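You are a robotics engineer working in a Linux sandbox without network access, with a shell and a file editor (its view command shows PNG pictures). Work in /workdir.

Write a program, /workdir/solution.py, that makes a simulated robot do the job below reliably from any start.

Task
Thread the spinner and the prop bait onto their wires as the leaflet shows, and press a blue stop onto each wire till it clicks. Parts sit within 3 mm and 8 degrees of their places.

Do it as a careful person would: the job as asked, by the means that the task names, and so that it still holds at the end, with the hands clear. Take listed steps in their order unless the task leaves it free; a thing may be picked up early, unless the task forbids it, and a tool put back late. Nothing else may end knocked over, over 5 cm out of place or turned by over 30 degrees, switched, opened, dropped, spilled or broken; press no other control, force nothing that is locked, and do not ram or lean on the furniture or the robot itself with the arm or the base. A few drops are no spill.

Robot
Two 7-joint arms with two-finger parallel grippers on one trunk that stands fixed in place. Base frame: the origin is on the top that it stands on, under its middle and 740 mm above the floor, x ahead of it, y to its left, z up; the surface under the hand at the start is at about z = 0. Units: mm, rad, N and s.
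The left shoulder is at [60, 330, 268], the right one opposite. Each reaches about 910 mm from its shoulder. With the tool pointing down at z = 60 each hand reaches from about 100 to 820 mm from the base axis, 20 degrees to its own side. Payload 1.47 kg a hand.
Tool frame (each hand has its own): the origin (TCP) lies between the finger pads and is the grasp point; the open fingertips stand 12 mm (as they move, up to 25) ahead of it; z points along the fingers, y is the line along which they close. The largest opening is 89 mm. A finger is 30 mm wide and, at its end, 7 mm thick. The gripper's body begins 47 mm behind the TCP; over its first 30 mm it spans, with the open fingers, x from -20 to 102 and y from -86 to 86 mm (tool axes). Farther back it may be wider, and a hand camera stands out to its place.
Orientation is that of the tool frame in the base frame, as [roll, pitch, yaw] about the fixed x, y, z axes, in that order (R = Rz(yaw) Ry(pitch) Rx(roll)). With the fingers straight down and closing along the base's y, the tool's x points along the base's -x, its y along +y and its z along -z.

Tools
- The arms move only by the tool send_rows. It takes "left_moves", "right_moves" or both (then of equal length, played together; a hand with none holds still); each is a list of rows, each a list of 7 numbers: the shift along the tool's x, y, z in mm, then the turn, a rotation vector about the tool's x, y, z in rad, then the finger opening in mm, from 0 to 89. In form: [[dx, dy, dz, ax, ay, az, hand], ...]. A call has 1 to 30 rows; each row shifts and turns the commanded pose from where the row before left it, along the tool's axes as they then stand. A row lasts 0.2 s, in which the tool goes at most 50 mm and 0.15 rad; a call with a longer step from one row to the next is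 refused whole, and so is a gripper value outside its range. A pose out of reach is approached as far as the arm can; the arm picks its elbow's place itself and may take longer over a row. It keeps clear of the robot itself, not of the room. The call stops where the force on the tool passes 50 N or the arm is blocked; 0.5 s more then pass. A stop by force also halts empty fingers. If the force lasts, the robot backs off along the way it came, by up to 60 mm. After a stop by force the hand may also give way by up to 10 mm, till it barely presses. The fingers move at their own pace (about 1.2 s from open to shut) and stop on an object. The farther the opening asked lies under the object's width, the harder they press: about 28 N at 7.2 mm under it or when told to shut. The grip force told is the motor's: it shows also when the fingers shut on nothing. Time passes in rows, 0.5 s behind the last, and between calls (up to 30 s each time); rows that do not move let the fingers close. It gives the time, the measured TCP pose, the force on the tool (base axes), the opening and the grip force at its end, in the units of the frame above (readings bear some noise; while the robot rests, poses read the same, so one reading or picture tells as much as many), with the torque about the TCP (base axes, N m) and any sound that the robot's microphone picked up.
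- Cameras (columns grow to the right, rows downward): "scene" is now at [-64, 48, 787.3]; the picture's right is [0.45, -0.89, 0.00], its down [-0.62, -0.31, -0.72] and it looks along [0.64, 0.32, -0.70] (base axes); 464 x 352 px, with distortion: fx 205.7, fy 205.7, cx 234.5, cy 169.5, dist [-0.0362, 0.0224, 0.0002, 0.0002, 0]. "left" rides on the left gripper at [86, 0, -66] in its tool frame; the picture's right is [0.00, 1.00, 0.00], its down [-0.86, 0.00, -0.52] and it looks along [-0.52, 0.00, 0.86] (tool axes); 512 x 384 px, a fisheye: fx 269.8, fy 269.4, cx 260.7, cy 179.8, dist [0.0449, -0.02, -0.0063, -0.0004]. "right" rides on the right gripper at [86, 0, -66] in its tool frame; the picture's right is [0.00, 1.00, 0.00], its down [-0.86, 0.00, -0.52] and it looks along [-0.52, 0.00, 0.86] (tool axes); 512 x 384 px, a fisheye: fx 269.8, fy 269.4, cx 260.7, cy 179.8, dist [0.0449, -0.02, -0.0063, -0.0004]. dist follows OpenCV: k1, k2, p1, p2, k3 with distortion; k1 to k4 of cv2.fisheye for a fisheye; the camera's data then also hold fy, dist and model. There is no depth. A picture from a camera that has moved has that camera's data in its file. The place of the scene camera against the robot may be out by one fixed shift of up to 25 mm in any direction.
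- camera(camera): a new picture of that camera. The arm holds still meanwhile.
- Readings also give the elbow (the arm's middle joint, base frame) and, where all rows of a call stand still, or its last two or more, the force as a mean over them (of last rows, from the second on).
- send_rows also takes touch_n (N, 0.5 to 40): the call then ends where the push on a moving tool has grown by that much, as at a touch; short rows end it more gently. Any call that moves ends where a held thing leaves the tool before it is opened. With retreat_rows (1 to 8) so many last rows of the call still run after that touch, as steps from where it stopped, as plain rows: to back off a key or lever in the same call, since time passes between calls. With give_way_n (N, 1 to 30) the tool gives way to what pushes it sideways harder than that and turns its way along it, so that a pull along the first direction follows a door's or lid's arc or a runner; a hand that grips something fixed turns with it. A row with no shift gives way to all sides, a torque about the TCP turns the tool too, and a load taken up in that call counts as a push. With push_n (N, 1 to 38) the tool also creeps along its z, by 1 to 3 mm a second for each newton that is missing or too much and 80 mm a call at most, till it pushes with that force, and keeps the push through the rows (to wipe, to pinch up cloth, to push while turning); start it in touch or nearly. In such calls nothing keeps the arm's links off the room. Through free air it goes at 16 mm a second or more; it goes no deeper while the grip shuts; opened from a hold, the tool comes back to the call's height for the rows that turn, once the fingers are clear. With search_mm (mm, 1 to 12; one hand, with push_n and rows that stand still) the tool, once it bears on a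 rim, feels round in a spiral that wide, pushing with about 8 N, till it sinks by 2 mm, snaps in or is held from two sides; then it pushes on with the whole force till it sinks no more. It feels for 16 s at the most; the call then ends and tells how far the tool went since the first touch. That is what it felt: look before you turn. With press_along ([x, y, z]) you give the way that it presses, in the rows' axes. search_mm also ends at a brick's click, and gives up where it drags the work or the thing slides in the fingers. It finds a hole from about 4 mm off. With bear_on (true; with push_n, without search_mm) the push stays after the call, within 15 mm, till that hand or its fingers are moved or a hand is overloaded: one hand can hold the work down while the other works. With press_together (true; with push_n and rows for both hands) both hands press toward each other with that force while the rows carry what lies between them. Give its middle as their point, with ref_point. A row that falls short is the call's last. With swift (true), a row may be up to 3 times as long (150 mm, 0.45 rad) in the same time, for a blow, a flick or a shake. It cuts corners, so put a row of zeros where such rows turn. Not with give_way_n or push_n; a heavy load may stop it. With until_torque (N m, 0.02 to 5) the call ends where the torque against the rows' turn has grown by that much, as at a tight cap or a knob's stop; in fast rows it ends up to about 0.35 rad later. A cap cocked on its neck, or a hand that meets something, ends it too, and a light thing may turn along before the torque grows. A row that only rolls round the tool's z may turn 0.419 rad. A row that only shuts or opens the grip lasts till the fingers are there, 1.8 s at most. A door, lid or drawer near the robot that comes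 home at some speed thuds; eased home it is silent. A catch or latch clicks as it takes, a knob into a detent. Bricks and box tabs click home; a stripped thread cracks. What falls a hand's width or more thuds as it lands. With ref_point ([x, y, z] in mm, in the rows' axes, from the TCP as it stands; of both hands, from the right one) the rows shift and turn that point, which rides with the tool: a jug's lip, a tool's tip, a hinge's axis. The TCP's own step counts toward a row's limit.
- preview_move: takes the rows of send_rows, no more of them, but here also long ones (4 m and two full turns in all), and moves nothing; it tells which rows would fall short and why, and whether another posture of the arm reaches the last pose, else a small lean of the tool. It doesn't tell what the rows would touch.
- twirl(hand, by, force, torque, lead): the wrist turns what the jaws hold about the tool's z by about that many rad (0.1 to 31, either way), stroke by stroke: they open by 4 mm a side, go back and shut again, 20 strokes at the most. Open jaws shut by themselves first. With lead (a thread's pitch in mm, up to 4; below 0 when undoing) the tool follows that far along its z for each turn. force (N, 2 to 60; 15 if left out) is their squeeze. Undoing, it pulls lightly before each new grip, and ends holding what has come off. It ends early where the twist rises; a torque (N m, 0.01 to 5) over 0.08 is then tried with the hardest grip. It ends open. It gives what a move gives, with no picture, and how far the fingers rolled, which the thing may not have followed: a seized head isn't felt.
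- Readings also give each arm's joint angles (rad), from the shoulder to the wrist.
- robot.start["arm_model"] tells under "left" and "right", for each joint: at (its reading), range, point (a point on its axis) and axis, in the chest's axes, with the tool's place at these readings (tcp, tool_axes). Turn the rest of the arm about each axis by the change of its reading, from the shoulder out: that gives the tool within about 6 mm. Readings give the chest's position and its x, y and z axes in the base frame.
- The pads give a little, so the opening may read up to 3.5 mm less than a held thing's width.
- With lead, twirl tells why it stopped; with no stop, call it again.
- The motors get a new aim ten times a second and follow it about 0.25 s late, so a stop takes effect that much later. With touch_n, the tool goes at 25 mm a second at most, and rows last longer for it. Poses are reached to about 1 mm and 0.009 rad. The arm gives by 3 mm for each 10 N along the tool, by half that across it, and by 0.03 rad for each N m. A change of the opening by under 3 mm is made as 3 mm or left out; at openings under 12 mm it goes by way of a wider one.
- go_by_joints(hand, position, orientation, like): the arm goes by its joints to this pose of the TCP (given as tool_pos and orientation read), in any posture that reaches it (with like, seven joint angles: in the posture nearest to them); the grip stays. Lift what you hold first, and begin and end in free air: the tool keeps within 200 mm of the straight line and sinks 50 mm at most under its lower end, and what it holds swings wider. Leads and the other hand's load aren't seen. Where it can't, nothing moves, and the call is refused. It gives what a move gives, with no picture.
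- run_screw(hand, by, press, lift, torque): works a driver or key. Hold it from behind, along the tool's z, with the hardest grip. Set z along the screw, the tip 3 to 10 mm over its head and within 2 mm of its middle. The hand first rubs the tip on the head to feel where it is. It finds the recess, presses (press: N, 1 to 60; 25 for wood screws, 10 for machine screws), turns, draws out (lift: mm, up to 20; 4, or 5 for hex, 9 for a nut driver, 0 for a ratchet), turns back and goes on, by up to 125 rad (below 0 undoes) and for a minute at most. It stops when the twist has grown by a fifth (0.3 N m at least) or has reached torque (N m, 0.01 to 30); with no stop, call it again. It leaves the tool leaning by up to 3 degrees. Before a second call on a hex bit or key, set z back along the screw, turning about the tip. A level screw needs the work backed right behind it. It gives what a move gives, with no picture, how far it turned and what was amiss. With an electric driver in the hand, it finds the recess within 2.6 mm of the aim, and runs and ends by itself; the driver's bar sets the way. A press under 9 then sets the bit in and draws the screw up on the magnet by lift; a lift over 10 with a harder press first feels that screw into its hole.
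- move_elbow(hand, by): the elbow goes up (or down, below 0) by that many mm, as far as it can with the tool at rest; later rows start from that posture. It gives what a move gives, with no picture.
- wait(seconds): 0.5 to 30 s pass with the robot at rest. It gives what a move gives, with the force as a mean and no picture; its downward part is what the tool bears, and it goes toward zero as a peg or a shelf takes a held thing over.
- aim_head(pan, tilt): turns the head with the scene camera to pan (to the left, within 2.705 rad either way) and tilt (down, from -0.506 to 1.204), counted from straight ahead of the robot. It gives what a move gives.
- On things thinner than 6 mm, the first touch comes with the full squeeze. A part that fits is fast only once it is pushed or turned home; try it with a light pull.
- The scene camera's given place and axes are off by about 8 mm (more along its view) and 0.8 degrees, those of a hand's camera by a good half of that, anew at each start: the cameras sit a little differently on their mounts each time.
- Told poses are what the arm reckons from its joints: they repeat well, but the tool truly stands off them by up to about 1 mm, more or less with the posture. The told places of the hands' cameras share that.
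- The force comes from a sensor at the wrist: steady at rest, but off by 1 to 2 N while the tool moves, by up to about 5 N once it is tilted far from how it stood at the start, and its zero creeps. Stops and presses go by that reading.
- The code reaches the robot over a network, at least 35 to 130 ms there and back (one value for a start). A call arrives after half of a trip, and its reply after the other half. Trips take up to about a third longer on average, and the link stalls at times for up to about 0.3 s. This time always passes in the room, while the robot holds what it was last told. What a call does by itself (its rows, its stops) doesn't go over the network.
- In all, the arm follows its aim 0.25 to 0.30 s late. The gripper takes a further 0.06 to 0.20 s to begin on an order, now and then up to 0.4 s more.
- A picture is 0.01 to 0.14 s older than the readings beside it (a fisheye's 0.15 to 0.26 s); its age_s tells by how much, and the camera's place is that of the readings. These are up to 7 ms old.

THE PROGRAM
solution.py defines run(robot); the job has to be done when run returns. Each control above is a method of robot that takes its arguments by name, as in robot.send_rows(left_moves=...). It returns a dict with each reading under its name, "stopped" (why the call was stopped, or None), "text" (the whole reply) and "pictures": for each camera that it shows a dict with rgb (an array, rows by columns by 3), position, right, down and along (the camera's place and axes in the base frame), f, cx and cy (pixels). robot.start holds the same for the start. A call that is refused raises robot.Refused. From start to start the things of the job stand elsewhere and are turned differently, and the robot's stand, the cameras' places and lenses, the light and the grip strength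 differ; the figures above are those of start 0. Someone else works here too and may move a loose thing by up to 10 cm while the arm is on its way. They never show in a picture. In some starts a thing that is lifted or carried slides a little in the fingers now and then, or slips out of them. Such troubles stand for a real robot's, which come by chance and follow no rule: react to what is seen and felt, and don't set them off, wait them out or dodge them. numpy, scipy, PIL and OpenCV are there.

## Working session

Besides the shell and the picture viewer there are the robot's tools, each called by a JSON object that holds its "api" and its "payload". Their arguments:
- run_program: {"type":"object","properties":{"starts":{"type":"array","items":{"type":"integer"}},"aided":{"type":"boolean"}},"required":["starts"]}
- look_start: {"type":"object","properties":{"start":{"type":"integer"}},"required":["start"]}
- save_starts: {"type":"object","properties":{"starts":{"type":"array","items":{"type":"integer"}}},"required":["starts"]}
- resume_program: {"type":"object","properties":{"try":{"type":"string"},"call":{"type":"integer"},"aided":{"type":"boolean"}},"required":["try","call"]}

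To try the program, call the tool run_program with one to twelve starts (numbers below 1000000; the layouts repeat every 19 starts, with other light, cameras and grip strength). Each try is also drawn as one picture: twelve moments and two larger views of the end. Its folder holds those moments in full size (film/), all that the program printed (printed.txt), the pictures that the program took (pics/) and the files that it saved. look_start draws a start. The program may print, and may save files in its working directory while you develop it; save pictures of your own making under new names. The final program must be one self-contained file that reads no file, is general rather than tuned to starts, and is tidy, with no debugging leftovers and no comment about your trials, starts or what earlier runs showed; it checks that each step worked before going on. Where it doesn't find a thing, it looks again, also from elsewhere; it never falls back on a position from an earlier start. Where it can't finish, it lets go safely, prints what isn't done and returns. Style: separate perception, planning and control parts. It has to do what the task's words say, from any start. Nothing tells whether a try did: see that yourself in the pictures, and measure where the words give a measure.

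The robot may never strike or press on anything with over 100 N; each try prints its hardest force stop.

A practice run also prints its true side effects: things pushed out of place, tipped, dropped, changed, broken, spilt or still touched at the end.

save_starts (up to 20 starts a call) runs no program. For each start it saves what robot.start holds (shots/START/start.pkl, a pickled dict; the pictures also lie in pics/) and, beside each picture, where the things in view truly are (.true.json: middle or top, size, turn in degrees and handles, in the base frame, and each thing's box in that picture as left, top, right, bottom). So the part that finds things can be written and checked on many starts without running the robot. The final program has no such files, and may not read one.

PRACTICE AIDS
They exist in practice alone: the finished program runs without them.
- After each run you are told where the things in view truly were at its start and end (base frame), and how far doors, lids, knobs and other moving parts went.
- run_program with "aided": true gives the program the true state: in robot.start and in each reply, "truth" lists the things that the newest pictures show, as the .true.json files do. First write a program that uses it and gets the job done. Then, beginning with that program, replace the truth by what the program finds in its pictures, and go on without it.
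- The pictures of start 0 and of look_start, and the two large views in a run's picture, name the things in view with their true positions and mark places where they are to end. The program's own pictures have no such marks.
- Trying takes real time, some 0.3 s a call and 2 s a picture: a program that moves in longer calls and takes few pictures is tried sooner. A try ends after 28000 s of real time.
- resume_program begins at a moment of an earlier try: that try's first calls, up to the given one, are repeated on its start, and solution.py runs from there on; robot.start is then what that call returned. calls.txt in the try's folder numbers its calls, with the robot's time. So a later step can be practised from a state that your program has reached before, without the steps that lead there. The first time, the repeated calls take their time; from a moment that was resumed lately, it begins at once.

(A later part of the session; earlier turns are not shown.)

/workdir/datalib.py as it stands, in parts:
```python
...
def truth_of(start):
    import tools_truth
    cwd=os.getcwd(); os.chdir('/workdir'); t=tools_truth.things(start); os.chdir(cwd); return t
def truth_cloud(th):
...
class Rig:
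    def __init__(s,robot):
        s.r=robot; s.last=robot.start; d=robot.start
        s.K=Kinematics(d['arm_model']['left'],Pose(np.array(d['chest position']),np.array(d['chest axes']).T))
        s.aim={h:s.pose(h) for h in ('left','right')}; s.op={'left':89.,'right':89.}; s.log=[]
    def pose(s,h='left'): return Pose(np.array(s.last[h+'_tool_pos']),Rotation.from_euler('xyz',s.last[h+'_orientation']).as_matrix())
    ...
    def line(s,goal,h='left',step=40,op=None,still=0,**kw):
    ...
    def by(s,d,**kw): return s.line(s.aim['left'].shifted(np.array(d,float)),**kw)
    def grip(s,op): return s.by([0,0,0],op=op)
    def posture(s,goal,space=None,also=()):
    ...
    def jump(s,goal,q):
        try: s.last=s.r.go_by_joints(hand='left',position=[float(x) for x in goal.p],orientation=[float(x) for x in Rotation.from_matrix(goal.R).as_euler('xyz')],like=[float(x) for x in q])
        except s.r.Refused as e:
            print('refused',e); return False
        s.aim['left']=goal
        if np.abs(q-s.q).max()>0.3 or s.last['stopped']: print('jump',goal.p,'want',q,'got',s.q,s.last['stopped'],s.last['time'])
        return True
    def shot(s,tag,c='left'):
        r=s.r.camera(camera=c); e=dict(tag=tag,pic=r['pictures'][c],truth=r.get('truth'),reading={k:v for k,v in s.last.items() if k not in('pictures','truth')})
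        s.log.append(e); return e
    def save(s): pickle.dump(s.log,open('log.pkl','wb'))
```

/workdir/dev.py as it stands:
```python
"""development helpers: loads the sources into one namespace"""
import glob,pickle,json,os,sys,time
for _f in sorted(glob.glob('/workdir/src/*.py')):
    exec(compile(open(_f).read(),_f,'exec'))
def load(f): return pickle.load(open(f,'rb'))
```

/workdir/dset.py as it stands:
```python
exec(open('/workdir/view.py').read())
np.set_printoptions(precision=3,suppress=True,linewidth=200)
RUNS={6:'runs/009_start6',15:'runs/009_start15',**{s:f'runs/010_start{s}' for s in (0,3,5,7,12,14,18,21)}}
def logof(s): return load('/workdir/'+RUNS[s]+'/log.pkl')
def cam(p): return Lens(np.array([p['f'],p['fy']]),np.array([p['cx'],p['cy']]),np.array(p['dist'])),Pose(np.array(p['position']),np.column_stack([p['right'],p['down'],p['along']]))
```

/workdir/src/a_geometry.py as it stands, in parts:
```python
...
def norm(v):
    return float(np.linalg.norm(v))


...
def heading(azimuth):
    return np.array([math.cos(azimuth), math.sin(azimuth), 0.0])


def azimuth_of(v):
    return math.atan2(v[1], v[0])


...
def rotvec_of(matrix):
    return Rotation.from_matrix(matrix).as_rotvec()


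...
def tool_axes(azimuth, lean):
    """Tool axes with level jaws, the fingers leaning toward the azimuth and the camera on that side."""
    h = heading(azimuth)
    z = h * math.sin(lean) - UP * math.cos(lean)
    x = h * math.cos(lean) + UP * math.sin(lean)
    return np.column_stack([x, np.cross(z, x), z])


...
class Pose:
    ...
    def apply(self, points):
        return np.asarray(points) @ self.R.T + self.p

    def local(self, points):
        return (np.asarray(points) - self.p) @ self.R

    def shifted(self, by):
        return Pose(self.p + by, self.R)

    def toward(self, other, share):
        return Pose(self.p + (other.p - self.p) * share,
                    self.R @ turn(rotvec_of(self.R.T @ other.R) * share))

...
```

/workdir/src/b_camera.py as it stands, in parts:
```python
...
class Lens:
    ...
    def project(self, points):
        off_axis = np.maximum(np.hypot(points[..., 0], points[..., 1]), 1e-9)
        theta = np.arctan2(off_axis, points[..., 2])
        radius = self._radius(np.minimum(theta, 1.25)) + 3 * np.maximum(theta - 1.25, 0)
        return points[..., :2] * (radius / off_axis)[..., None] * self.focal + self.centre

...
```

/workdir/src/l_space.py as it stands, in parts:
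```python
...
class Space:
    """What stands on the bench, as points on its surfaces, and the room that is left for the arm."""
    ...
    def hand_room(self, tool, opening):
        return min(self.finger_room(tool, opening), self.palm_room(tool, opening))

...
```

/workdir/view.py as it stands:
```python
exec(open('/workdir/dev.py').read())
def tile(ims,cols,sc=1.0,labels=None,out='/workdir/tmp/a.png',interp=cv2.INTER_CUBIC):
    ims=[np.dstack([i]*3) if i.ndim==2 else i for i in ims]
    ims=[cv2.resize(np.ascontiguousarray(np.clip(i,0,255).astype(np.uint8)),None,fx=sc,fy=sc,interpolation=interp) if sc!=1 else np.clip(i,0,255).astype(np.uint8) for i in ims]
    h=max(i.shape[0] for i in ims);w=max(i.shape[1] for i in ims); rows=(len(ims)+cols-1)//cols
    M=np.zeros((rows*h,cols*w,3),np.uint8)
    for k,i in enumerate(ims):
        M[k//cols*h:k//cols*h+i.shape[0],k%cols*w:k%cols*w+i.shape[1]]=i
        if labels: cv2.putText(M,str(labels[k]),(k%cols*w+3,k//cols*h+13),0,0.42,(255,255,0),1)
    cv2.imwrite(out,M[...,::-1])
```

View /workdir/tmp/a.png

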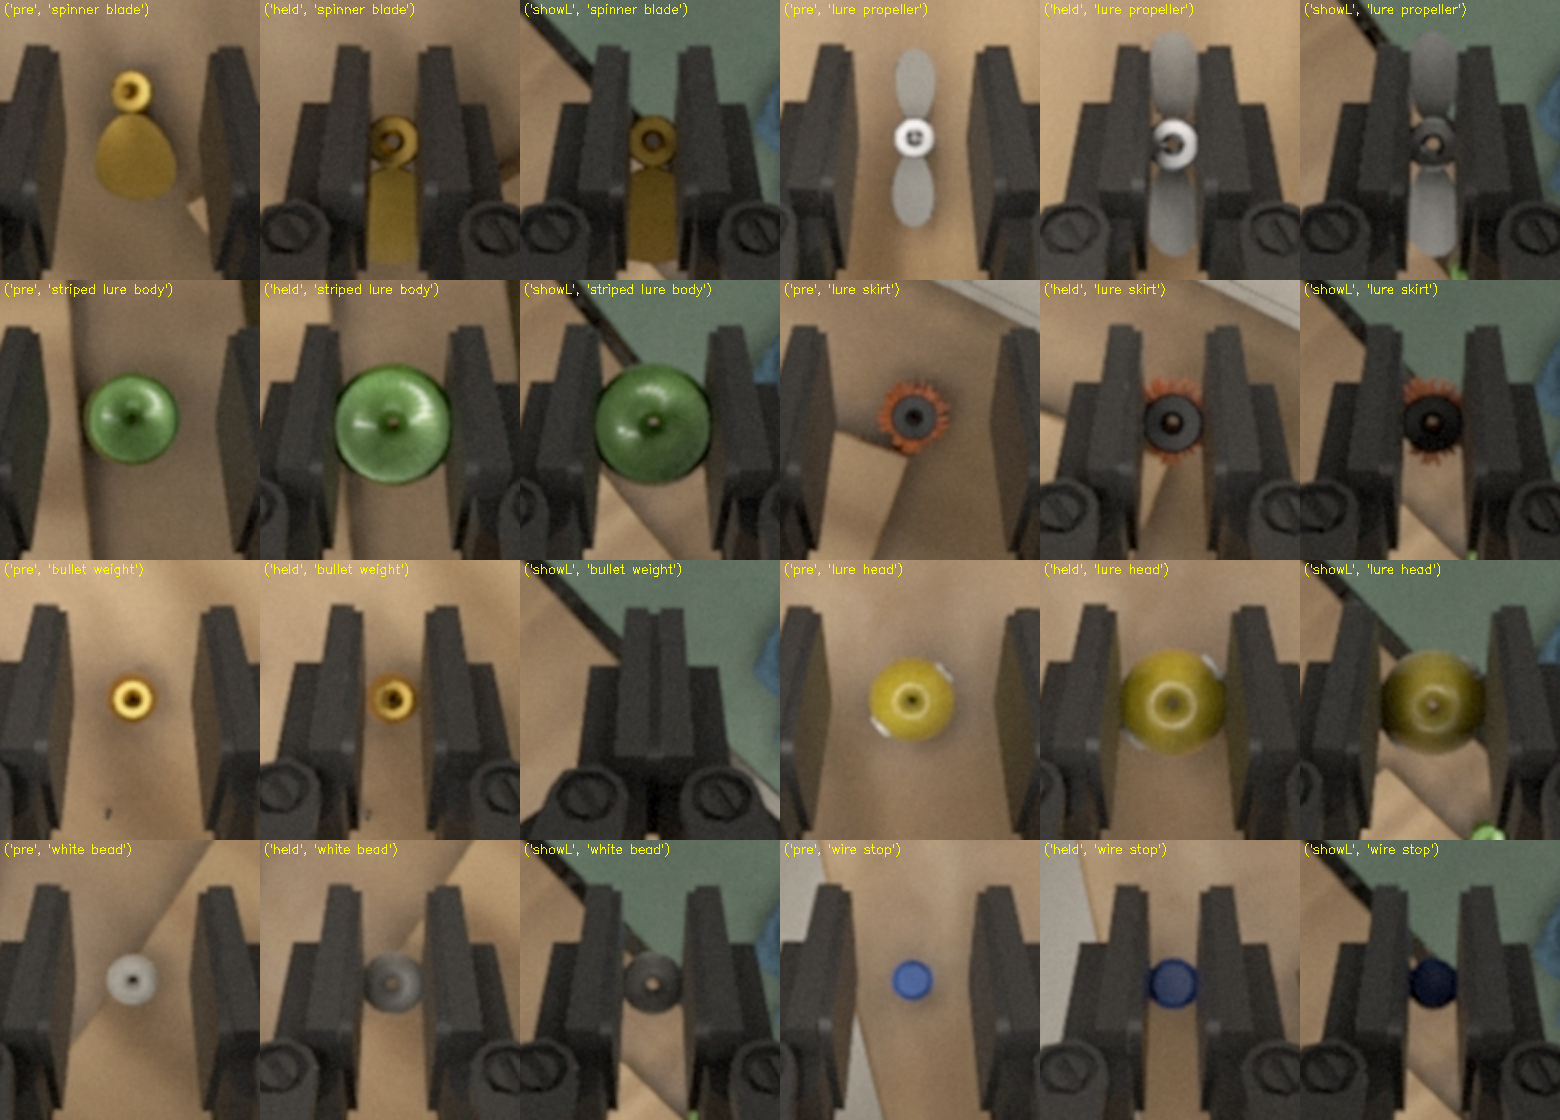

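```bash
cd /workdir; cat > solution.py <<'E'
exec(open('/workdir/datalib.py').read())
def find(tr,name,near):
    c=[t for t in tr if t['name']==name]
    return min(c,key=lambda t:norm(np.array(t['centre'])-near)) if c else None
def brief(t): return None if t is None else (t['centre'],t.get('tilt'),t.get('yaw'),t.get('foot_top_z'))
ORDER=[('lure propeller',50),('lure skirt',-50),('white bead',50),('bullet weight',-50),('striped lure body',50),('red bead',-50),('red bead',50),('spinner blade',-50),('lure head',50),('white bead',-50),('lure propeller',50),('wire stop',-50),('wire stop',50)]
GZ={'spinner blade':6,'lure propeller':6,'striped lure body':30,'lure skirt':36,'bullet weight':10,'lure head':11,'white bead':7,'red bead':7,'wire stop':7}
HH={'spinner blade':12,'lure propeller':12,'striped lure body':48,'lure skirt':42,'bullet weight':27,'lure head':25,'white bead':14,'red bead':14,'wire stop':14}
def run(robot):
    r=Rig(robot); K=r.K
    th=truth_of(9)
    r.line(Pose(np.array([330,-200,350.]),r.pose('right').R),'right')
    r.line(r.pose().shifted(UP*(330-r.pose().p[2])))
    h=[t for t in th if t['name']=='wire holder'][0]
    W={s:np.array(h['centre'])*[1,1,0]+heading(math.radians(h['yaw']))*s+UP*(176 if s>0 else 162) for s in (-50,50)}
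    seat={50:40,-50:40}
    for name,ws in ORDER:
        gz=GZ[name]
        t=[t for t in th if t['name']==name][0]; th.remove(t)
        sp=Space(K,truth_cloud(th))
        done=False
        for attempt in range(4):
            c=np.array(t['centre']); lean=math.radians(46); G=np.array([-11.5,0,20.5]); yaw=math.radians(t['yaw']); tilt=0
            p=c*[1,1,0]+UP*(t['foot_top_z'][0]+gz); rad=azimuth_of(c-K.shoulder); azs=[rad+d for d in (0,.4,-.4,.8,-.8,1.2,-1.2,1.6,-1.6)]
            if gz>=10: G=np.array([-9,0,18.5])
            if name=='spinner blade': p=c-heading(yaw)*15.5+UP*2; azs=[yaw+math.pi]; lean=math.radians(25); G=np.array([-11.5,0,19.5]); tilt=math.radians(23)
            if name=='lure propeller': azs=[yaw+math.pi,yaw]
            op=t['size'][1]+14 if tilt==0 else 32
            for az in azs:
                R=tool_axes(az,lean); g=Pose(p-R@G,R); hi=Pose(g.p*[1,1,0]+UP*300,R)
                if min(sp.hand_room(g.shifted(UP*z),op) for z in (0,30,80,140))<3: continue
                q,cost=r.posture(hi,sp,(g,))
                if cost<900: break
            else: print('no plan',name); break
            if attempt==0: r.jump(hi,q)
            r.line(g.shifted(UP*35),op=op); e=r.shot(('pre',name)); t2=find(e['truth'],name,c)
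            if norm(np.array(t2['centre'])-c)>2: t.update(t2); print('moved',brief(t2)); continue
            r.line(g.shifted(UP*8)); st=r.line(g,step=2,touch_n=4); r.grip(0); w0=r.last['left_opening']
            r.line(g.shifted(UP*30),step=10); e=r.shot(('held',name)); t2=find(e['truth'],name,c+UP*30)
            print(name,'stop' if st else '',w0,r.last['left_opening'],brief(t2))
            if abs(r.last['left_opening']-w0)<1 and w0>5: done=True; break
        if not done: continue
        r.line(hi); w=W[ws]
        for az in (0,0.4,-0.4,0.8,-0.8):
            R=tool_axes(az+(0.25 if ws>0 else -0.25),lean+tilt); a=Pose(w+UP*(gz+5)-R@G,R); s0=Pose(a.p*[1,1,0]+UP*300,R)
            depth=min(85,w[2]+5-seat[ws]-5)
            low=a.shifted(-UP*depth)
            other=Space(K,np.array([W[-ws]-UP*z for z in range(0,140,3)]))
            if min(other.hand_room(a.toward(low,f),op) for f in (0,.3,.6,1))<5: continue
            q,cost=r.posture(s0,sp,(a,low))
            if cost<900: break
        r.jump(s0,q); r.line(a.shifted(UP*10)-0 if False else a.shifted(UP*10)); e=r.shot(('over',name)); t2=find(e['truth'],name,w); print('   over',brief(t2),r.last['left_opening'],r.pose().local(np.array(t2['centre'])))
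        ok=False
        for d in [(0,0),(1.5,0),(-1.5,0),(0,1.5),(0,-1.5)]:
            b=a.shifted(np.array([*d,0])); r.line(b); F0=r.F
            if name=='wire stop':
                for k in range(3):
                    st=r.line(r.aim['left'].shifted(-UP*12),step=0.7,touch_n=6,give_way_n=1); r.aim['left']=r.pose()
                    print('   stop in',r.pose().apply(G)-w-UP*gz,r.F-F0,r.last.get('sound'),[k for k in r.last if 'sound' in k or 'hear' in k])
                for f in (10,15,20,25,30):
                    st=r.line(r.aim['left'].shifted(-UP*14),step=0.7,touch_n=f); 
                    print('   press',f,r.pose().apply(G)-w-UP*gz,r.F-F0,[l for l in r.last['text'].split('\n') if 'sound' in l or 'click' in l])
                    if 'click' in r.last['text']: print(list(r.last.keys())); break
                e=r.shot(('pressed',name)); print(brief(find(e['truth'],name,w)))
                ok=True; break
            for k in range(3):
                z=r.aim['left'].p[2]
                st=r.line(Pose(r.aim['left'].p*[1,1,0]+UP*(a.p[2]-17),r.aim['left'].R),step=1,touch_n=6,give_way_n=1); r.aim['left']=r.pose()
                print('   in',d,r.pose().apply(G)-w-UP*gz,r.F-F0,'stop' if st else '')
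                if not st: ok=True; break
                if k and z-r.pose().p[2]<0.5: break
            if ok: break
            r.by([0,0,6])
        if name!='wire stop':
            st=r.line(Pose(r.aim['left'].p*[1,1,0]+UP*low.p[2],r.aim['left'].R),step=4,touch_n=6,give_way_n=1); r.aim['left']=r.pose()
            print('   low',r.pose().apply(G)-w-UP*gz,r.F-F0,rotvec_of(r.pose().R@R.T)*57.3,'stop' if st else '')
            e=r.shot(('low',name)); print('   ',brief(find(e['truth'],name,r.pose().apply(G))))
        r.grip(op); r.line(a.shifted(UP*25)); e=r.shot(('after',name)); t2=find(e['truth'],name,w*[1,1,0]+UP*(seat[ws]+HH[name]/2)); print('   seated',brief(t2),brief(find(e['truth'],'wire holder',w)))
        seat[ws]=t2['foot_top_z'][1]
        r.line(s0)
    r.grip(89)
    n=heading(math.radians(h['yaw']+90)); 
    for ws in (-50,50):
        for z in (165,120,75):
            R=tool_axes(math.radians(h['yaw']-90+180)+math.pi,math.radians(0)); R=tool_axes(math.radians(h['yaw']+90),math.radians(-25))
            g=Pose(W[ws]*[1,1,0]+n*175+UP*(z+20)-R@CAMERA_PLACE,R)
            if z==165: q,_=r.posture(g.shifted(UP*130)); r.jump(g.shifted(UP*130),q)
            r.line(g,touch_n=3) ; r.shot(('stack',ws,z))
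        r.by([0,0,220])
    r.save()
E
```

```text
(no output)
```

{"api": "run_program", "payload": {"starts": [9], "aided": true}}

```text
start 9: the program ran to its end; ended at 506 s after 317 calls; force stops 0; side effects: none; picture: runs/015_start9/film.png
truly, at the start (base frame, mm): wire holder middle [586.0, 325.0, 88.0], turned -13.0 degrees; lure skirt middle [770.0, 371.0, 21.0], turned 152.0 degrees; bullet weight middle [739.0, 461.0, 26.0], turned 86.0 degrees; red bead middle [351.0, 197.0, 7.0], turned -152.0 degrees; spinner blade middle [411.0, 379.0, 6.0], turned -168.0 degrees; white bead middle [503.0, 245.0, 19.0], turned -152.0 degrees; lure propeller middle [415.0, 250.0, 26.0], turned -135.0 degrees; white bead middle [809.0, 474.0, 19.0], turned 78.0 degrees; striped lure body middle [409.0, 143.0, 24.0], turned -167.0 degrees; red bead middle [769.0, 576.0, 7.0], turned 123.0 degrees; lure head middle [690.0, 682.0, 13.0], turned -109.0 degrees; lure propeller middle [460.0, 205.0, 26.0], turned -135.0 degrees; wire stop middle [618.0, 660.0, 7.0], turned -24.0 degrees; wire stop middle [284.0, 312.0, 7.0], turned 113.0 degrees; blue t-shirt middle [241.0, 24.0, 30.0], its own corners (two of the hem, then the upper outer ends) [[345.0, 79.0, 3.0], [204.0, 67.0, 2.0], [205.0, 47.0, 14.0], [321.0, -2.0, 1.0]], the middle of its top edge [176.0, -1.0, 5.0], 19% lying open; lure parts board middle [438.0, 226.0, 14.0], turned -135.0 degrees
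truly, at the end (base frame, mm): wire holder middle [586.0, 325.0, 88.0], turned -13.0 degrees; lure skirt middle [537.0, 336.0, 61.0], turned 165.0 degrees; bullet weight middle [537.0, 336.0, 95.0], turned 45.0 degrees; red bead middle [351.0, 197.0, 7.0], turned -152.0 degrees; spinner blade middle [524.0, 340.0, 107.0], turned 164.0 degrees; white bead middle [565.0, 361.0, 21.0], turned 134.0 degrees; lure propeller middle [635.0, 315.0, 46.0], turned -141.0 degrees; white bead middle [537.0, 336.0, 130.0], turned 45.0 degrees; striped lure body middle [634.0, 314.0, 76.0], turned -102.0 degrees; red bead middle [634.0, 314.0, 107.0], turned 131.0 degrees; lure head middle [634.0, 314.0, 126.0], turned -127.0 degrees; lure propeller middle [635.0, 314.0, 145.0], turned -166.0 degrees; wire stop middle [537.0, 336.0, 162.0], turned -70.0 degrees; wire stop middle [284.0, 312.0, 7.0], turned 113.0 degrees; leaflet middle [785.0, 187.0, 133.0], turned -136.0 degrees; lure parts board middle [698.0, 504.0, 21.0], turned -128.0 degrees
seated ([524.0, 340.0, 107.0], 6, 164.0, [89.0, 124.0]) ([586.0, 325.0, 88.0], 0, -13.0, [0.0, 176.0])
lure head  25.4 25.4 ([689.0, 682.0, 42.0], 0, -109.0, [30.0, 55.0])
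   over ([633.0, 314.0, 204.0], 0, -124.0, [192.0, 217.0]) 25.4 [-8.49 -0.5  16.83]
   in (0, 0) [  0.02   0.09 -11.82] [ 0.1  0.2 -0.2] 
   low [  0.09  -0.04 -57.04] [0.1 0.1 0. ] [-0.05  0.1  -0.14] 
    ([634.0, 314.0, 132.0], 0, -124.0, [119.0, 145.0])
   seated ([634.0, 314.0, 127.0], 0, -127.0, [114.0, 139.0]) ([586.0, 325.0, 88.0], 0, -13.0, [0.0, 176.0])
white bead  13.3 13.3 ([808.0, 474.0, 50.0], 2, 73.0, [43.0, 58.0])
   over ([535.0, 337.0, 185.0], 2, 47.0, [177.0, 192.0]) 13.3 [-12.54  -0.27  18.41]
   in (0, 0) [  1.01  -0.46 -11.8 ] [0.6 0.2 0. ] 
   low [  1.11  -0.35 -31.9 ] [-0.1  0.4  0.1] [-0.09 -0.1   0.05] 
    ([537.0, 337.0, 138.0], 2, 47.0, [130.0, 145.0])
   seated ([537.0, 336.0, 131.0], 3, 45.0, [123.0, 138.0]) ([586.0, 325.0, 88.0], 0, -13.0, [0.0, 176.0])
lure propeller  10.5 10.5 ([460.0, 205.0, 56.0], 0, -135.0, [50.0, 62.0])
refused it found no way there; nothing moved
   over ([634.0, 314.0, 197.0], 0, -166.0, [191.0, 203.0]) 10.5 [-12.46  -0.64  20.2 ]
   in (0, 0) [  0.3    0.45 -12.02] [0.2 0.  0.2] 
   low [  0.7    0.55 -32.82] [0.2 0.  0.3] [0.05 0.06 0.07] 
    ([634.0, 314.0, 149.0], 0, -166.0, [143.0, 155.0])
   seated ([635.0, 314.0, 145.0], 0, -166.0, [139.0, 151.0]) ([586.0, 325.0, 88.0], 0, -13.0, [0.0, 176.0])
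wire stop  12.1 12.1 ([618.0, 661.0, 37.0], 0, -24.0, [30.0, 44.0])
refused it found no way there; nothing moved
   over ([537.0, 336.0, 184.0], 1, -69.0, [177.0, 191.0]) 12.1 [-12.05   0.54  20.9 ]
   stop in [ 0.24 -0.04 -6.53] [-0.2  0.   2.1] None []
   stop in [-0.06  0.16 -6.43] [-0.4  0.2  1.6] None []
   stop in [ 0.14  0.06 -6.43] [-0.3  0.2  1.2] None []
   press 10 [ 0.24 -0.24 -6.43] [-0.5 -0.1  1.2] []
   press 15 [ 0.44 -0.24 -6.63] [-0.3 -0.3  1.1] []
   press 20 [  1.99  -0.48 -10.64] [-0.6 -0.8  0.4] []
   press 25 [  3.38  -0.91 -15.74] [-3.6 -0.9 19.8] []
   press 30 [  5.03  -1.49 -29.63] [-2.  -1.4 20.6] []
([537.0, 336.0, 162.0], 0, -70.0, [154.0, 169.0])
   seated ([537.0, 336.0, 162.0], 0, -70.0, [155.0, 169.0]) ([586.0, 325.0, 88.0], 0, -13.0, [0.0, 176.0])
wire stop  0.0 0.0 ([284.0, 312.0, 7.0], 0, 113.0, [0.0, 14.0])
wire stop  0.0 0.0 ([284.0, 312.0, 7.0], 0, 113.0, [0.0, 14.0])
wire stop  0.0 0.0 ([284.0, 312.0, 7.0], 0, 113.0, [0.0, 14.0])
wire stop  0.0 0.0 ([284.0, 312.0, 7.0], 0, 113.0, [0.0, 14.0])
```

```bash
cd /workdir; cat runs/015_start9/printed.txt | cut -c1-250 | head -100
```

```text
lure propeller  10.5 10.5 ([414.0, 250.0, 56.0], 0, -135.0, [50.0, 62.0])
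   over ([634.0, 314.0, 197.0], 0, -142.0, [191.0, 203.0]) 10.5 [-11.86  -0.64  20.55]
   in (0, 0) [  0.14   0.07 -12.41] [0.1 0.  0.2] 
   low [ -0.06   0.27 -80.21] [0.1 0.2 0.2] [0.06 0.03 0.12] 
    ([634.0, 314.0, 102.0], 0, -142.0, [96.0, 108.0])
   seated ([634.0, 314.0, 46.0], 0, -141.0, [40.0, 52.0]) ([586.0, 325.0, 88.0], 0, -13.0, [0.0, 176.0])
lure skirt  14.4 14.4 ([770.0, 371.0, 51.0], 0, 152.0, [30.0, 72.0])
   over ([536.0, 337.0, 197.0], 1, 157.0, [176.0, 218.0]) 14.4 [-20.55   0.02  28.35]
   in (0, 0) [  0.38  -0.37 -11.95] [0.2 0.  0.1] 
   low [  0.08  -0.27 -79.15] [ 0.5 -0.3  0. ] [ 0.12  0.2  -0.11] 
    ([536.0, 337.0, 104.0], 0, 158.0, [83.0, 125.0])
   seated ([537.0, 336.0, 61.0], 0, 165.0, [40.0, 82.0]) ([586.0, 325.0, 88.0], 0, -13.0, [0.0, 176.0])
white bead  14.4 14.4 ([503.0, 246.0, 49.0], 0, -152.0, [42.0, 56.0])
   over ([629.0, 309.0, 199.0], 4, -88.0, [191.0, 206.0]) 12.9 [-16.76  -0.45  14.74]
   in (0, 0) [  0.02  -0.76 -11.7 ] [-0.4 -1.1  0.3] 
   low [ -1.4    0.81 -33.49] [-1.2  0.2 -0.1] [ 0.22 -0.06 -0.2 ] stop
    ([627.0, 310.0, 150.0], 4, -88.0, [143.0, 158.0])
   seated ([565.0, 361.0, 21.0], 93, 134.0, [10.0, 31.0]) ([586.0, 325.0, 88.0], 0, -13.0, [0.0, 176.0])
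bullet weight  13.7 13.7 ([740.0, 461.0, 55.0], 0, 70.0, [42.0, 69.0])
   over ([537.0, 336.0, 188.0], 0, 46.0, [175.0, 202.0]) 13.7 [-7.89 -0.19 18.03]
   in (0, 0) [ -0.29  -0.41 -11.54] [ 0.  -0.1  0.2] 
   low [  0.08  -0.28 -74.95] [-1.8  1.9  0.5] [-0.01  0.23  0.11] 
    ([537.0, 336.0, 99.0], 0, 46.0, [85.0, 112.0])
   seated ([537.0, 336.0, 96.0], 0, 45.0, [82.0, 109.0]) ([586.0, 325.0, 88.0], 0, -13.0, [0.0, 176.0])
striped lure body  23.8 23.8 ([408.0, 143.0, 53.0], 0, -163.0, [29.0, 77.0])
   over ([634.0, 314.0, 215.0], 0, -98.0, [191.0, 239.0]) 23.8 [-13.57   0.04  22.7 ]
   in (0, 0) [  0.19  -0.15 -12.  ] [ 0.2  0.1 -0.2] 
   low [  0.09  -0.15 -80.  ] [-0.1  0.4 -0.1] [ 0.2  -0.2  -0.08] 
    ([634.0, 314.0, 120.0], 0, -98.0, [96.0, 144.0])
   seated ([634.0, 314.0, 76.0], 0, -102.0, [52.0, 100.0]) ([586.0, 325.0, 88.0], 0, -13.0, [0.0, 176.0])
red bead  0.0 0.0 ([351.0, 197.0, 7.0], 0, -152.0, [0.0, 14.0])
red bead  0.0 0.0 ([351.0, 197.0, 7.0], 0, -152.0, [0.0, 14.0])
red bead  0.0 0.0 ([351.0, 197.0, 7.0], 0, -152.0, [0.0, 14.0])
red bead  0.0 0.0 ([351.0, 197.0, 7.0], 0, -152.0, [0.0, 14.0])
moved ([738.0, 631.0, 7.0], 0, 126.0, [0.0, 14.0])
red bead  14.4 14.4 ([738.0, 631.0, 35.0], 0, 127.0, [28.0, 42.0])
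   over ([635.0, 314.0, 196.0], 0, 140.0, [189.0, 203.0]) 14.4 [-13.18  -0.65  22.36]
   in (0, 0) [  0.08  -0.18 -11.41] [0.  0.  0.1] 
   low [ -0.08   0.25 -72.6 ] [0.  0.  0.2] [ 0.02 -0.14 -0.01] 
    ([635.0, 314.0, 109.0], 0, 140.0, [102.0, 116.0])
   seated ([634.0, 314.0, 107.0], 0, 131.0, [100.0, 114.0]) ([586.0, 325.0, 88.0], 0, -13.0, [0.0, 176.0])
spinner blade  10.5 10.5 ([410.0, 378.0, 36.0], 23, -166.0, [14.0, 58.0])
   over ([523.0, 339.0, 175.0], 0, 167.0, [160.0, 190.0]) 10.5 [-26.88   0.07  13.78]
   in (0, 0) [  0.18  -0.06 -12.11] [-0.7  0.7  0.2] 
   low [  0.18   0.24 -48.01] [-0.3  0.2  0.2] [0.16 0.06 0.1 ] 
    ([524.0, 339.0, 112.0], 0, 167.0, [97.0, 128.0])
   seated ([524.0, 340.0, 107.0], 6, 164.0, [89.0, 124.0]) ([586.0, 325.0, 88.0], 0, -13.0, [0.0, 176.0])
lure head  25.4 25.4 ([689.0, 682.0, 42.0], 0, -109.0, [30.0, 55.0])
   over ([633.0, 314.0, 204.0], 0, -124.0, [192.0, 217.0]) 25.4 [-8.49 -0.5  16.83]
   in (0, 0) [  0.02   0.09 -11.82] [ 0.1  0.2 -0.2] 
   low [  0.09  -0.04 -57.04] [0.1 0.1 0. ] [-0.05  0.1  -0.14] 
    ([634.0, 314.0, 132.0], 0, -124.0, [119.0, 145.0])
   seated ([634.0, 314.0, 127.0], 0, -127.0, [114.0, 139.0]) ([586.0, 325.0, 88.0], 0, -13.0, [0.0, 176.0])
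white bead  13.3 13.3 ([808.0, 474.0, 50.0], 2, 73.0, [43.0, 58.0])
   over ([535.0, 337.0, 185.0], 2, 47.0, [177.0, 192.0]) 13.3 [-12.54  -0.27  18.41]
   in (0, 0) [  1.01  -0.46 -11.8 ] [0.6 0.2 0. ] 
   low [  1.11  -0.35 -31.9 ] [-0.1  0.4  0.1] [-0.09 -0.1   0.05] 
    ([537.0, 337.0, 138.0], 2, 47.0, [130.0, 145.0])
   seated ([537.0, 336.0, 131.0], 3, 45.0, [123.0, 138.0]) ([586.0, 325.0, 88.0], 0, -13.0, [0.0, 176.0])
lure propeller  10.5 10.5 ([460.0, 205.0, 56.0], 0, -135.0, [50.0, 62.0])
refused it found no way there; nothing moved
   over ([634.0, 314.0, 197.0], 0, -166.0, [191.0, 203.0]) 10.5 [-12.46  -0.64  20.2 ]
   in (0, 0) [  0.3    0.45 -12.02] [0.2 0.  0.2] 
   low [  0.7    0.55 -32.82] [0.2 0.  0.3] [0.05 0.06 0.07] 
    ([634.0, 314.0, 149.0], 0, -166.0, [143.0, 155.0])
   seated ([635.0, 314.0, 145.0], 0, -166.0, [139.0, 151.0]) ([586.0, 325.0, 88.0], 0, -13.0, [0.0, 176.0])
wire stop  12.1 12.1 ([618.0, 661.0, 37.0], 0, -24.0, [30.0, 44.0])
refused it found no way there; nothing moved
   over ([537.0, 336.0, 184.0], 1, -69.0, [177.0, 191.0]) 12.1 [-12.05   0.54  20.9 ]
   stop in [ 0.24 -0.04 -6.53] [-0.2  0.   2.1] None []
   stop in [-0.06  0.16 -6.43] [-0.4  0.2  1.6] None []
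   stop in [ 0.14  0.06 -6.43] [-0.3  0.2  1.2] None []
   press 10 [ 0.24 -0.24 -6.43] [-0.5 -0.1  1.2] []
   press 15 [ 0.44 -0.24 -6.63] [-0.3 -0.3  1.1] []
   press 20 [  1.99  -0.48 -10.64] [-0.6 -0.8  0.4] []
   press 25 [  3.38  -0.91 -15.74] [-3.6 -0.9 19.8] []
   press 30 [  5.03  -1.49 -29.63] [-2.  -1.4 20.6] []
([537.0, 336.0, 162.0], 0, -70.0, [154.0, 169.0])
   seated ([537.0, 336.0, 162.0], 0, -70.0, [155.0, 169.0]) ([586.0, 325.0, 88.0], 0, -13.0, [0.0, 176.0])
wire stop  0.0 0.0 ([284.0, 312.0, 7.0], 0, 113.0, [0.0, 14.0])
wire stop  0.0 0.0 ([284.0, 312.0, 7.0], 0, 113.0, [0.0, 14.0])
wire stop  0.0 0.0 ([284.0, 312.0, 7.0], 0, 113.0, [0.0, 14.0])
wire stop  0.0 0.0 ([284.0, 312.0, 7.0], 0, 113.0, [0.0, 14.0])
```

```bash
cd /workdir; cat > tmp/v7.py <<'E'
exec(open('/workdir/dset.py').read())
L=load('runs/015_start9/log.pkl'); ims=[];lab=[]
for e in L:
    if e['tag'][0]=='stack':
        ims.append((e['pic']['rgb'][0:300,130:390]/255.)**.8*255); lab.append(e['tag']); print(e['pic']['position'])
    if e['tag'][0]=='over' and 'stop' in e['tag'][1]: print(e['reading']['time'])
print({(tuple(t['centre']),t['yaw'],) for e in L for t in e['truth'] if t['name']=='leaflet'})
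print([(e['tag'],t['centre']) for e in L for t in e['truth'] if t['name']=='leaflet'])
print([(e['tag'],e['reading']['left_tool_pos'],e['reading']['left_joint angles']) for e in L if e['tag'][0]=='pre' and e['reading']['left_tool_pos'][0]<360][::4])
tile(ims,3,2,lab)
E
python3 tmp/v7.py; grep -n camera runs/015_start9/calls.txt | tail -22
```

```text
351.0
[576.1 505.2 184.1]
[576.5 505.1 139.6]
[576.5 505.7  94.4]
[673.6 484.  185.3]
[674.2 483.9 140. ]
[674.  483.6  95.1]
{((785.0, 187.0, 133.0), -136.0)}
[(('over', 'lure propeller'), [785.0, 187.0, 133.0]), (('low', 'lure propeller'), [785.0, 187.0, 133.0]), (('after', 'lure propeller'), [785.0, 187.0, 133.0]), (('pre', 'lure skirt'), [785.0, 187.0, 133.0]), (('held', 'lure skirt'), [785.0, 187.0, 133.0]), (('over', 'lure skirt'), [785.0, 187.0, 133.0]), (('after', 'lure skirt'), [785.0, 187.0, 133.0]), (('pre', 'white bead'), [785.0, 187.0, 133.0]), (('held', 'white bead'), [785.0, 187.0, 133.0]), (('over', 'white bead'), [785.0, 187.0, 133.0]), (('low', 'white bead'), [785.0, 187.0, 133.0]), (('after', 'white bead'), [785.0, 187.0, 133.0]), (('over', 'bullet weight'), [785.0, 187.0, 133.0]), (('over', 'striped lure body'), [785.0, 187.0, 133.0]), (('low', 'striped lure body'), [785.0, 187.0, 133.0]), (('after', 'striped lure body'), [785.0, 187.0, 133.0]), (('over', 'red bead'), [785.0, 187.0, 133.0]), (('low', 'red bead'), [785.0, 187.0, 133.0]), (('after', 'red bead'), [785.0, 187.0, 133.0]), (('over', 'spinner blade'), [785.0, 187.0, 133.0]), (('over', 'lure head'), [785.0, 187.0, 133.0]), (('low', 'lure head'), [785.0, 187.0, 133.0]), (('after', 'lure head'), [785.0, 187.0, 133.0]), (('over', 'lure propeller'), [785.0, 187.0, 133.0]), (('low', 'lure propeller'), [785.0, 187.0, 133.0]), (('after', 'lure propeller'),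 [785.0, 187.0, 133.0]), (('stack', 50, 165), [785.0, 187.0, 133.0]), (('stack', 50, 120), [785.0, 187.0, 133.0]), (('stack', 50, 75), [785.0, 187.0, 133.0])]
[(('pre', 'red bead'), [344.2, 197.4, 113.2], [-0.311, -0.719, 1.452, 2.857, 2.594, -0.047, -1.393]), (('pre', 'wire stop'), [278.4, 309.7, 178.9], [0.667, -0.703, 0.538, 3.037, 2.435, -0.744, -1.173])]
228:228 326.2 s camera
232:232 332.7 s camera
235:235 335.1 s camera
239:239 340.7 s camera
244:244 346.4 s camera
247:247 351.1 s camera
257:257 377.2 s camera
260:260 380.7 s camera
264:264 387.4 s camera
271:271 407.2 s camera
273:273 408.8 s camera
280:280 428.6 s camera
282:282 430.2 s camera
289:289 450.0 s camera
291:291 451.5 s camera
298:298 471.3 s camera
302:302 483.5 s camera
304:304 486.1 s camera
306:306 488.7 s camera
310:310 498.7 s camera
312:312 501.2 s camera
314:314 503.7 s camera
```

View /workdir/tmp/a.png

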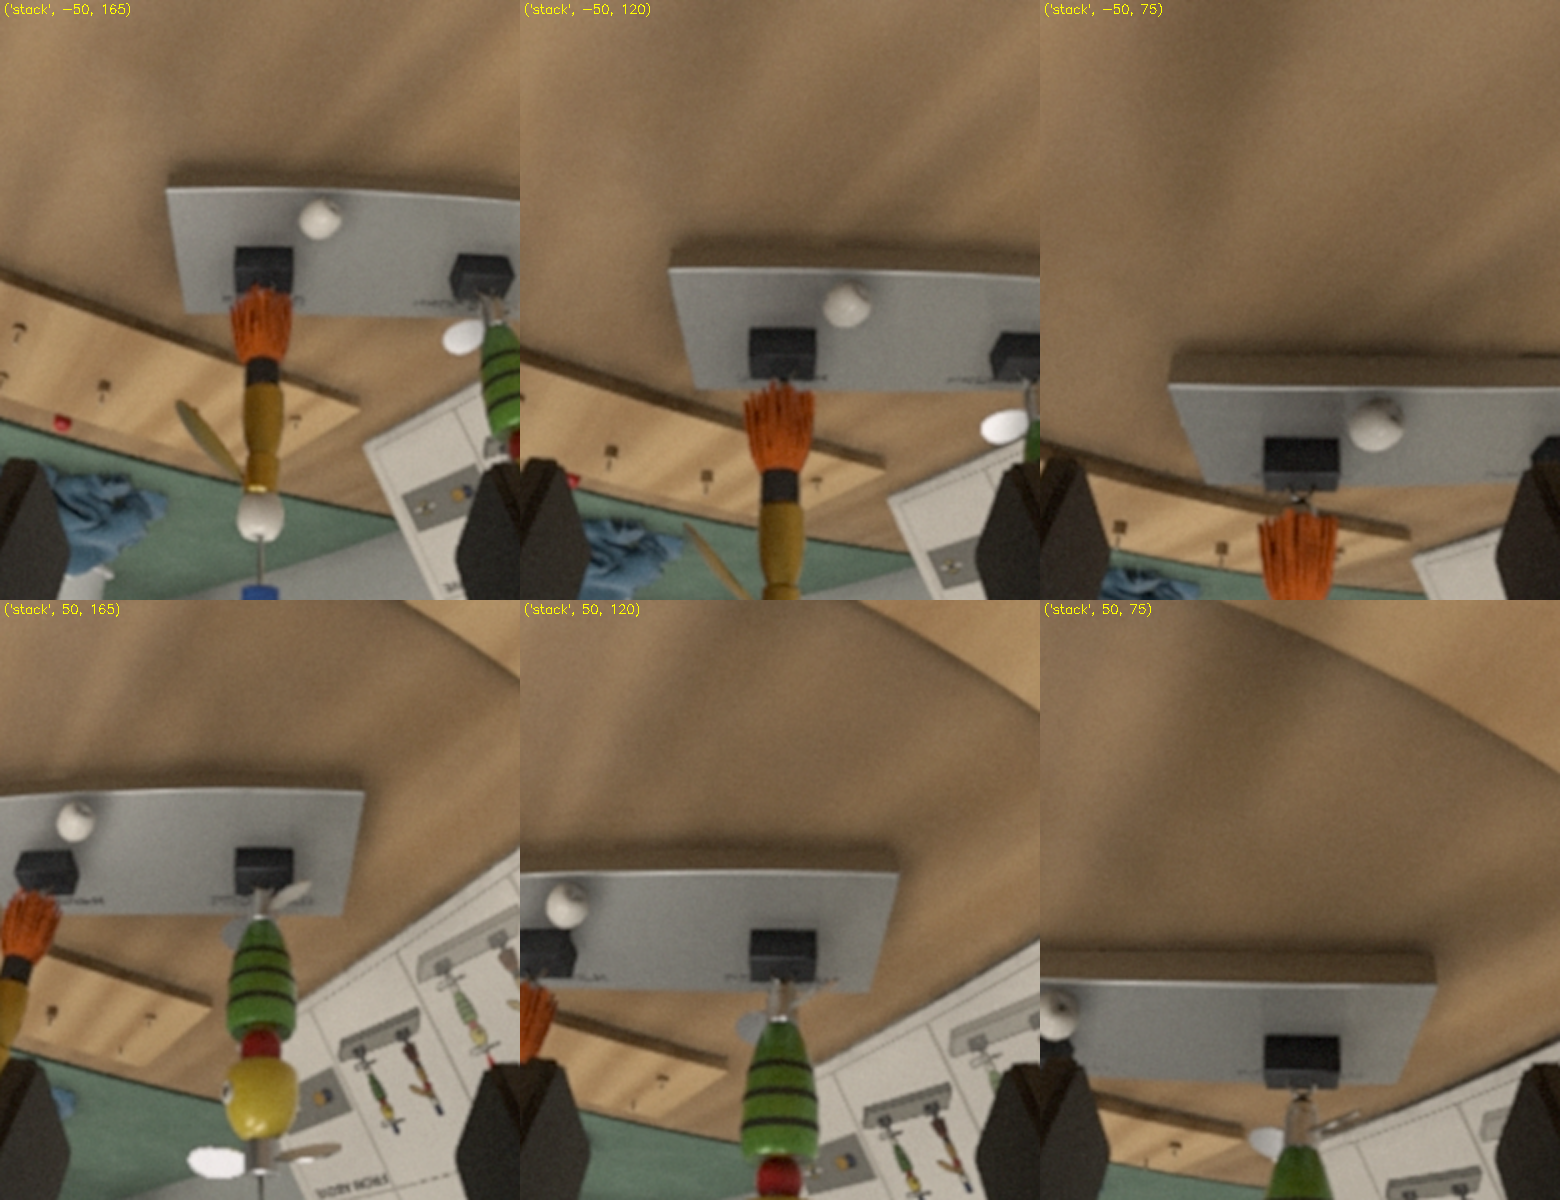

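```bash
cd /workdir; cat > tmp/v8.py <<'E'
exec(open('/workdir/dset.py').read())
L=load('runs/015_start9/log.pkl'); ims=[];lab=[]
h=heading(math.radians(-13)); C=np.array([586,325,0.]); s=7
for e in L:
    if e['tag'][0]=='stack':
        l,P=cam(e['pic']); w=C+h*e['tag'][1]
        g=np.stack(np.meshgrid(np.arange(-22,22,1/s) if e['tag'][1]>0 else np.arange(-30,14,1/s),np.arange(185,10,-1/s)),-1)
        uv=l.project(P.local(w+g[...,:1]*h+g[...,1:]*UP)).astype(np.float32)
        im=cv2.remap(((e['pic']['rgb']/255.)**.75*255).astype(np.uint8),uv[...,0],uv[...,1],cv2.INTER_CUBIC)
        for z in range(20,190,10):
            y=int((185-z)*s); cv2.line(im,(0,y),(12,y),(255,255,255),1); cv2.putText(im,str(z),(14,y+4),0,.35,(255,255,255))
        for x in range(0,44,5): cv2.line(im,(x*s,1215),(x*s,1225),(255,255,255),1)
        ims.append(im); lab.append(e['tag'])
tile([ims[i] for i in (0,1,3,4,5)],5,1,lab)
E
python3 tmp/v8.py
```

```text
(no output)
```

View /workdir/tmp/a.png

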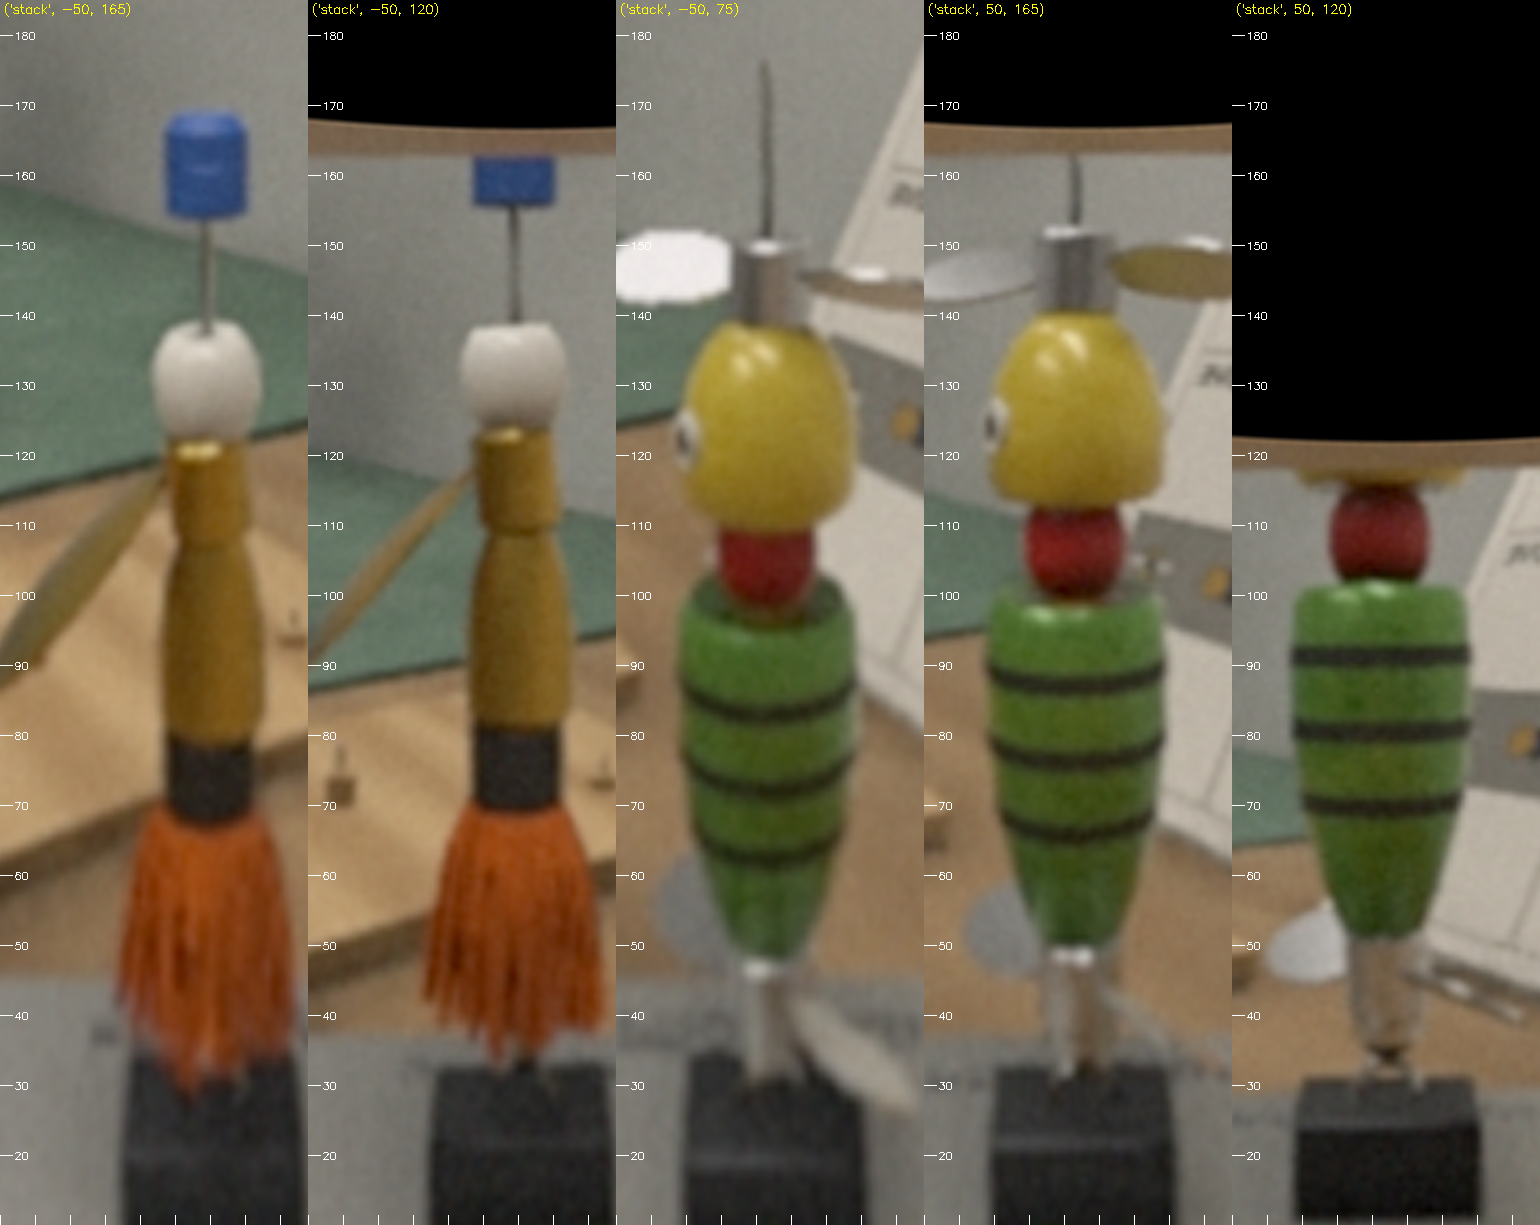

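```bash
cd /workdir; cat > solution.py <<'E'
exec(open('/workdir/datalib.py').read())
def find(tr,name,near):
    c=[t for t in tr if t['name']==name]
    return min(c,key=lambda t:norm(np.array(t['centre'])-near)) if c else None
def brief(t): return None if t is None else (t['centre'],t.get('tilt'),t.get('yaw'),t.get('foot_top_z'))
def run(robot):
    print(list(robot.start.keys()))
    if 'arm_model' not in robot.start: robot.start['arm_model']=load('/workdir/shots/9/start.pkl')['arm_model']
    r=Rig(robot); r.op['left']=0.; G=np.array([-11.5,0,20.5]); w=np.array([537.3,336.2,162]); R=r.pose().R
    keys=set(robot.start)
    def rep(tag):
        extra=[l for l in r.last['text'].split('\n') if not l.startswith(('left','right','chest','head','time'))]
        print(tag,r.pose().apply(G)-w-UP*7,r.F,r.last['left_opening'],{k:r.last[k] for k in r.last if k not in keys and 'mean' not in k},[x[:200] for x in extra])
    r.line(Pose(w+UP*10-R@G,R)); rep('over')
    r.line(r.aim['left'].shifted(-UP*12),step=0.7,touch_n=3,give_way_n=1); r.aim['left']=r.pose(); rep('in')
    e=r.shot(('x',)); print(brief(find(e['truth'],'wire stop',w)))
    for i in range(10):
        r.by([0,0,-1.0],still=2); rep('press%d'%i)
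        if i%3==2: e=r.shot(('x',)); print(brief(find(e['truth'],'wire stop',w)))
    r.aim['left']=r.pose()
    r.by([0,0,8],step=0.5,touch_n=4); rep('pull')
    e=r.shot(('x',)); print(brief(find(e['truth'],'wire stop',w)))
    r.grip(30); r.by([0,0,40]); e=r.shot(('x',)); print(brief(find(e['truth'],'wire stop',w)))
E
```

```text
(no output)
```

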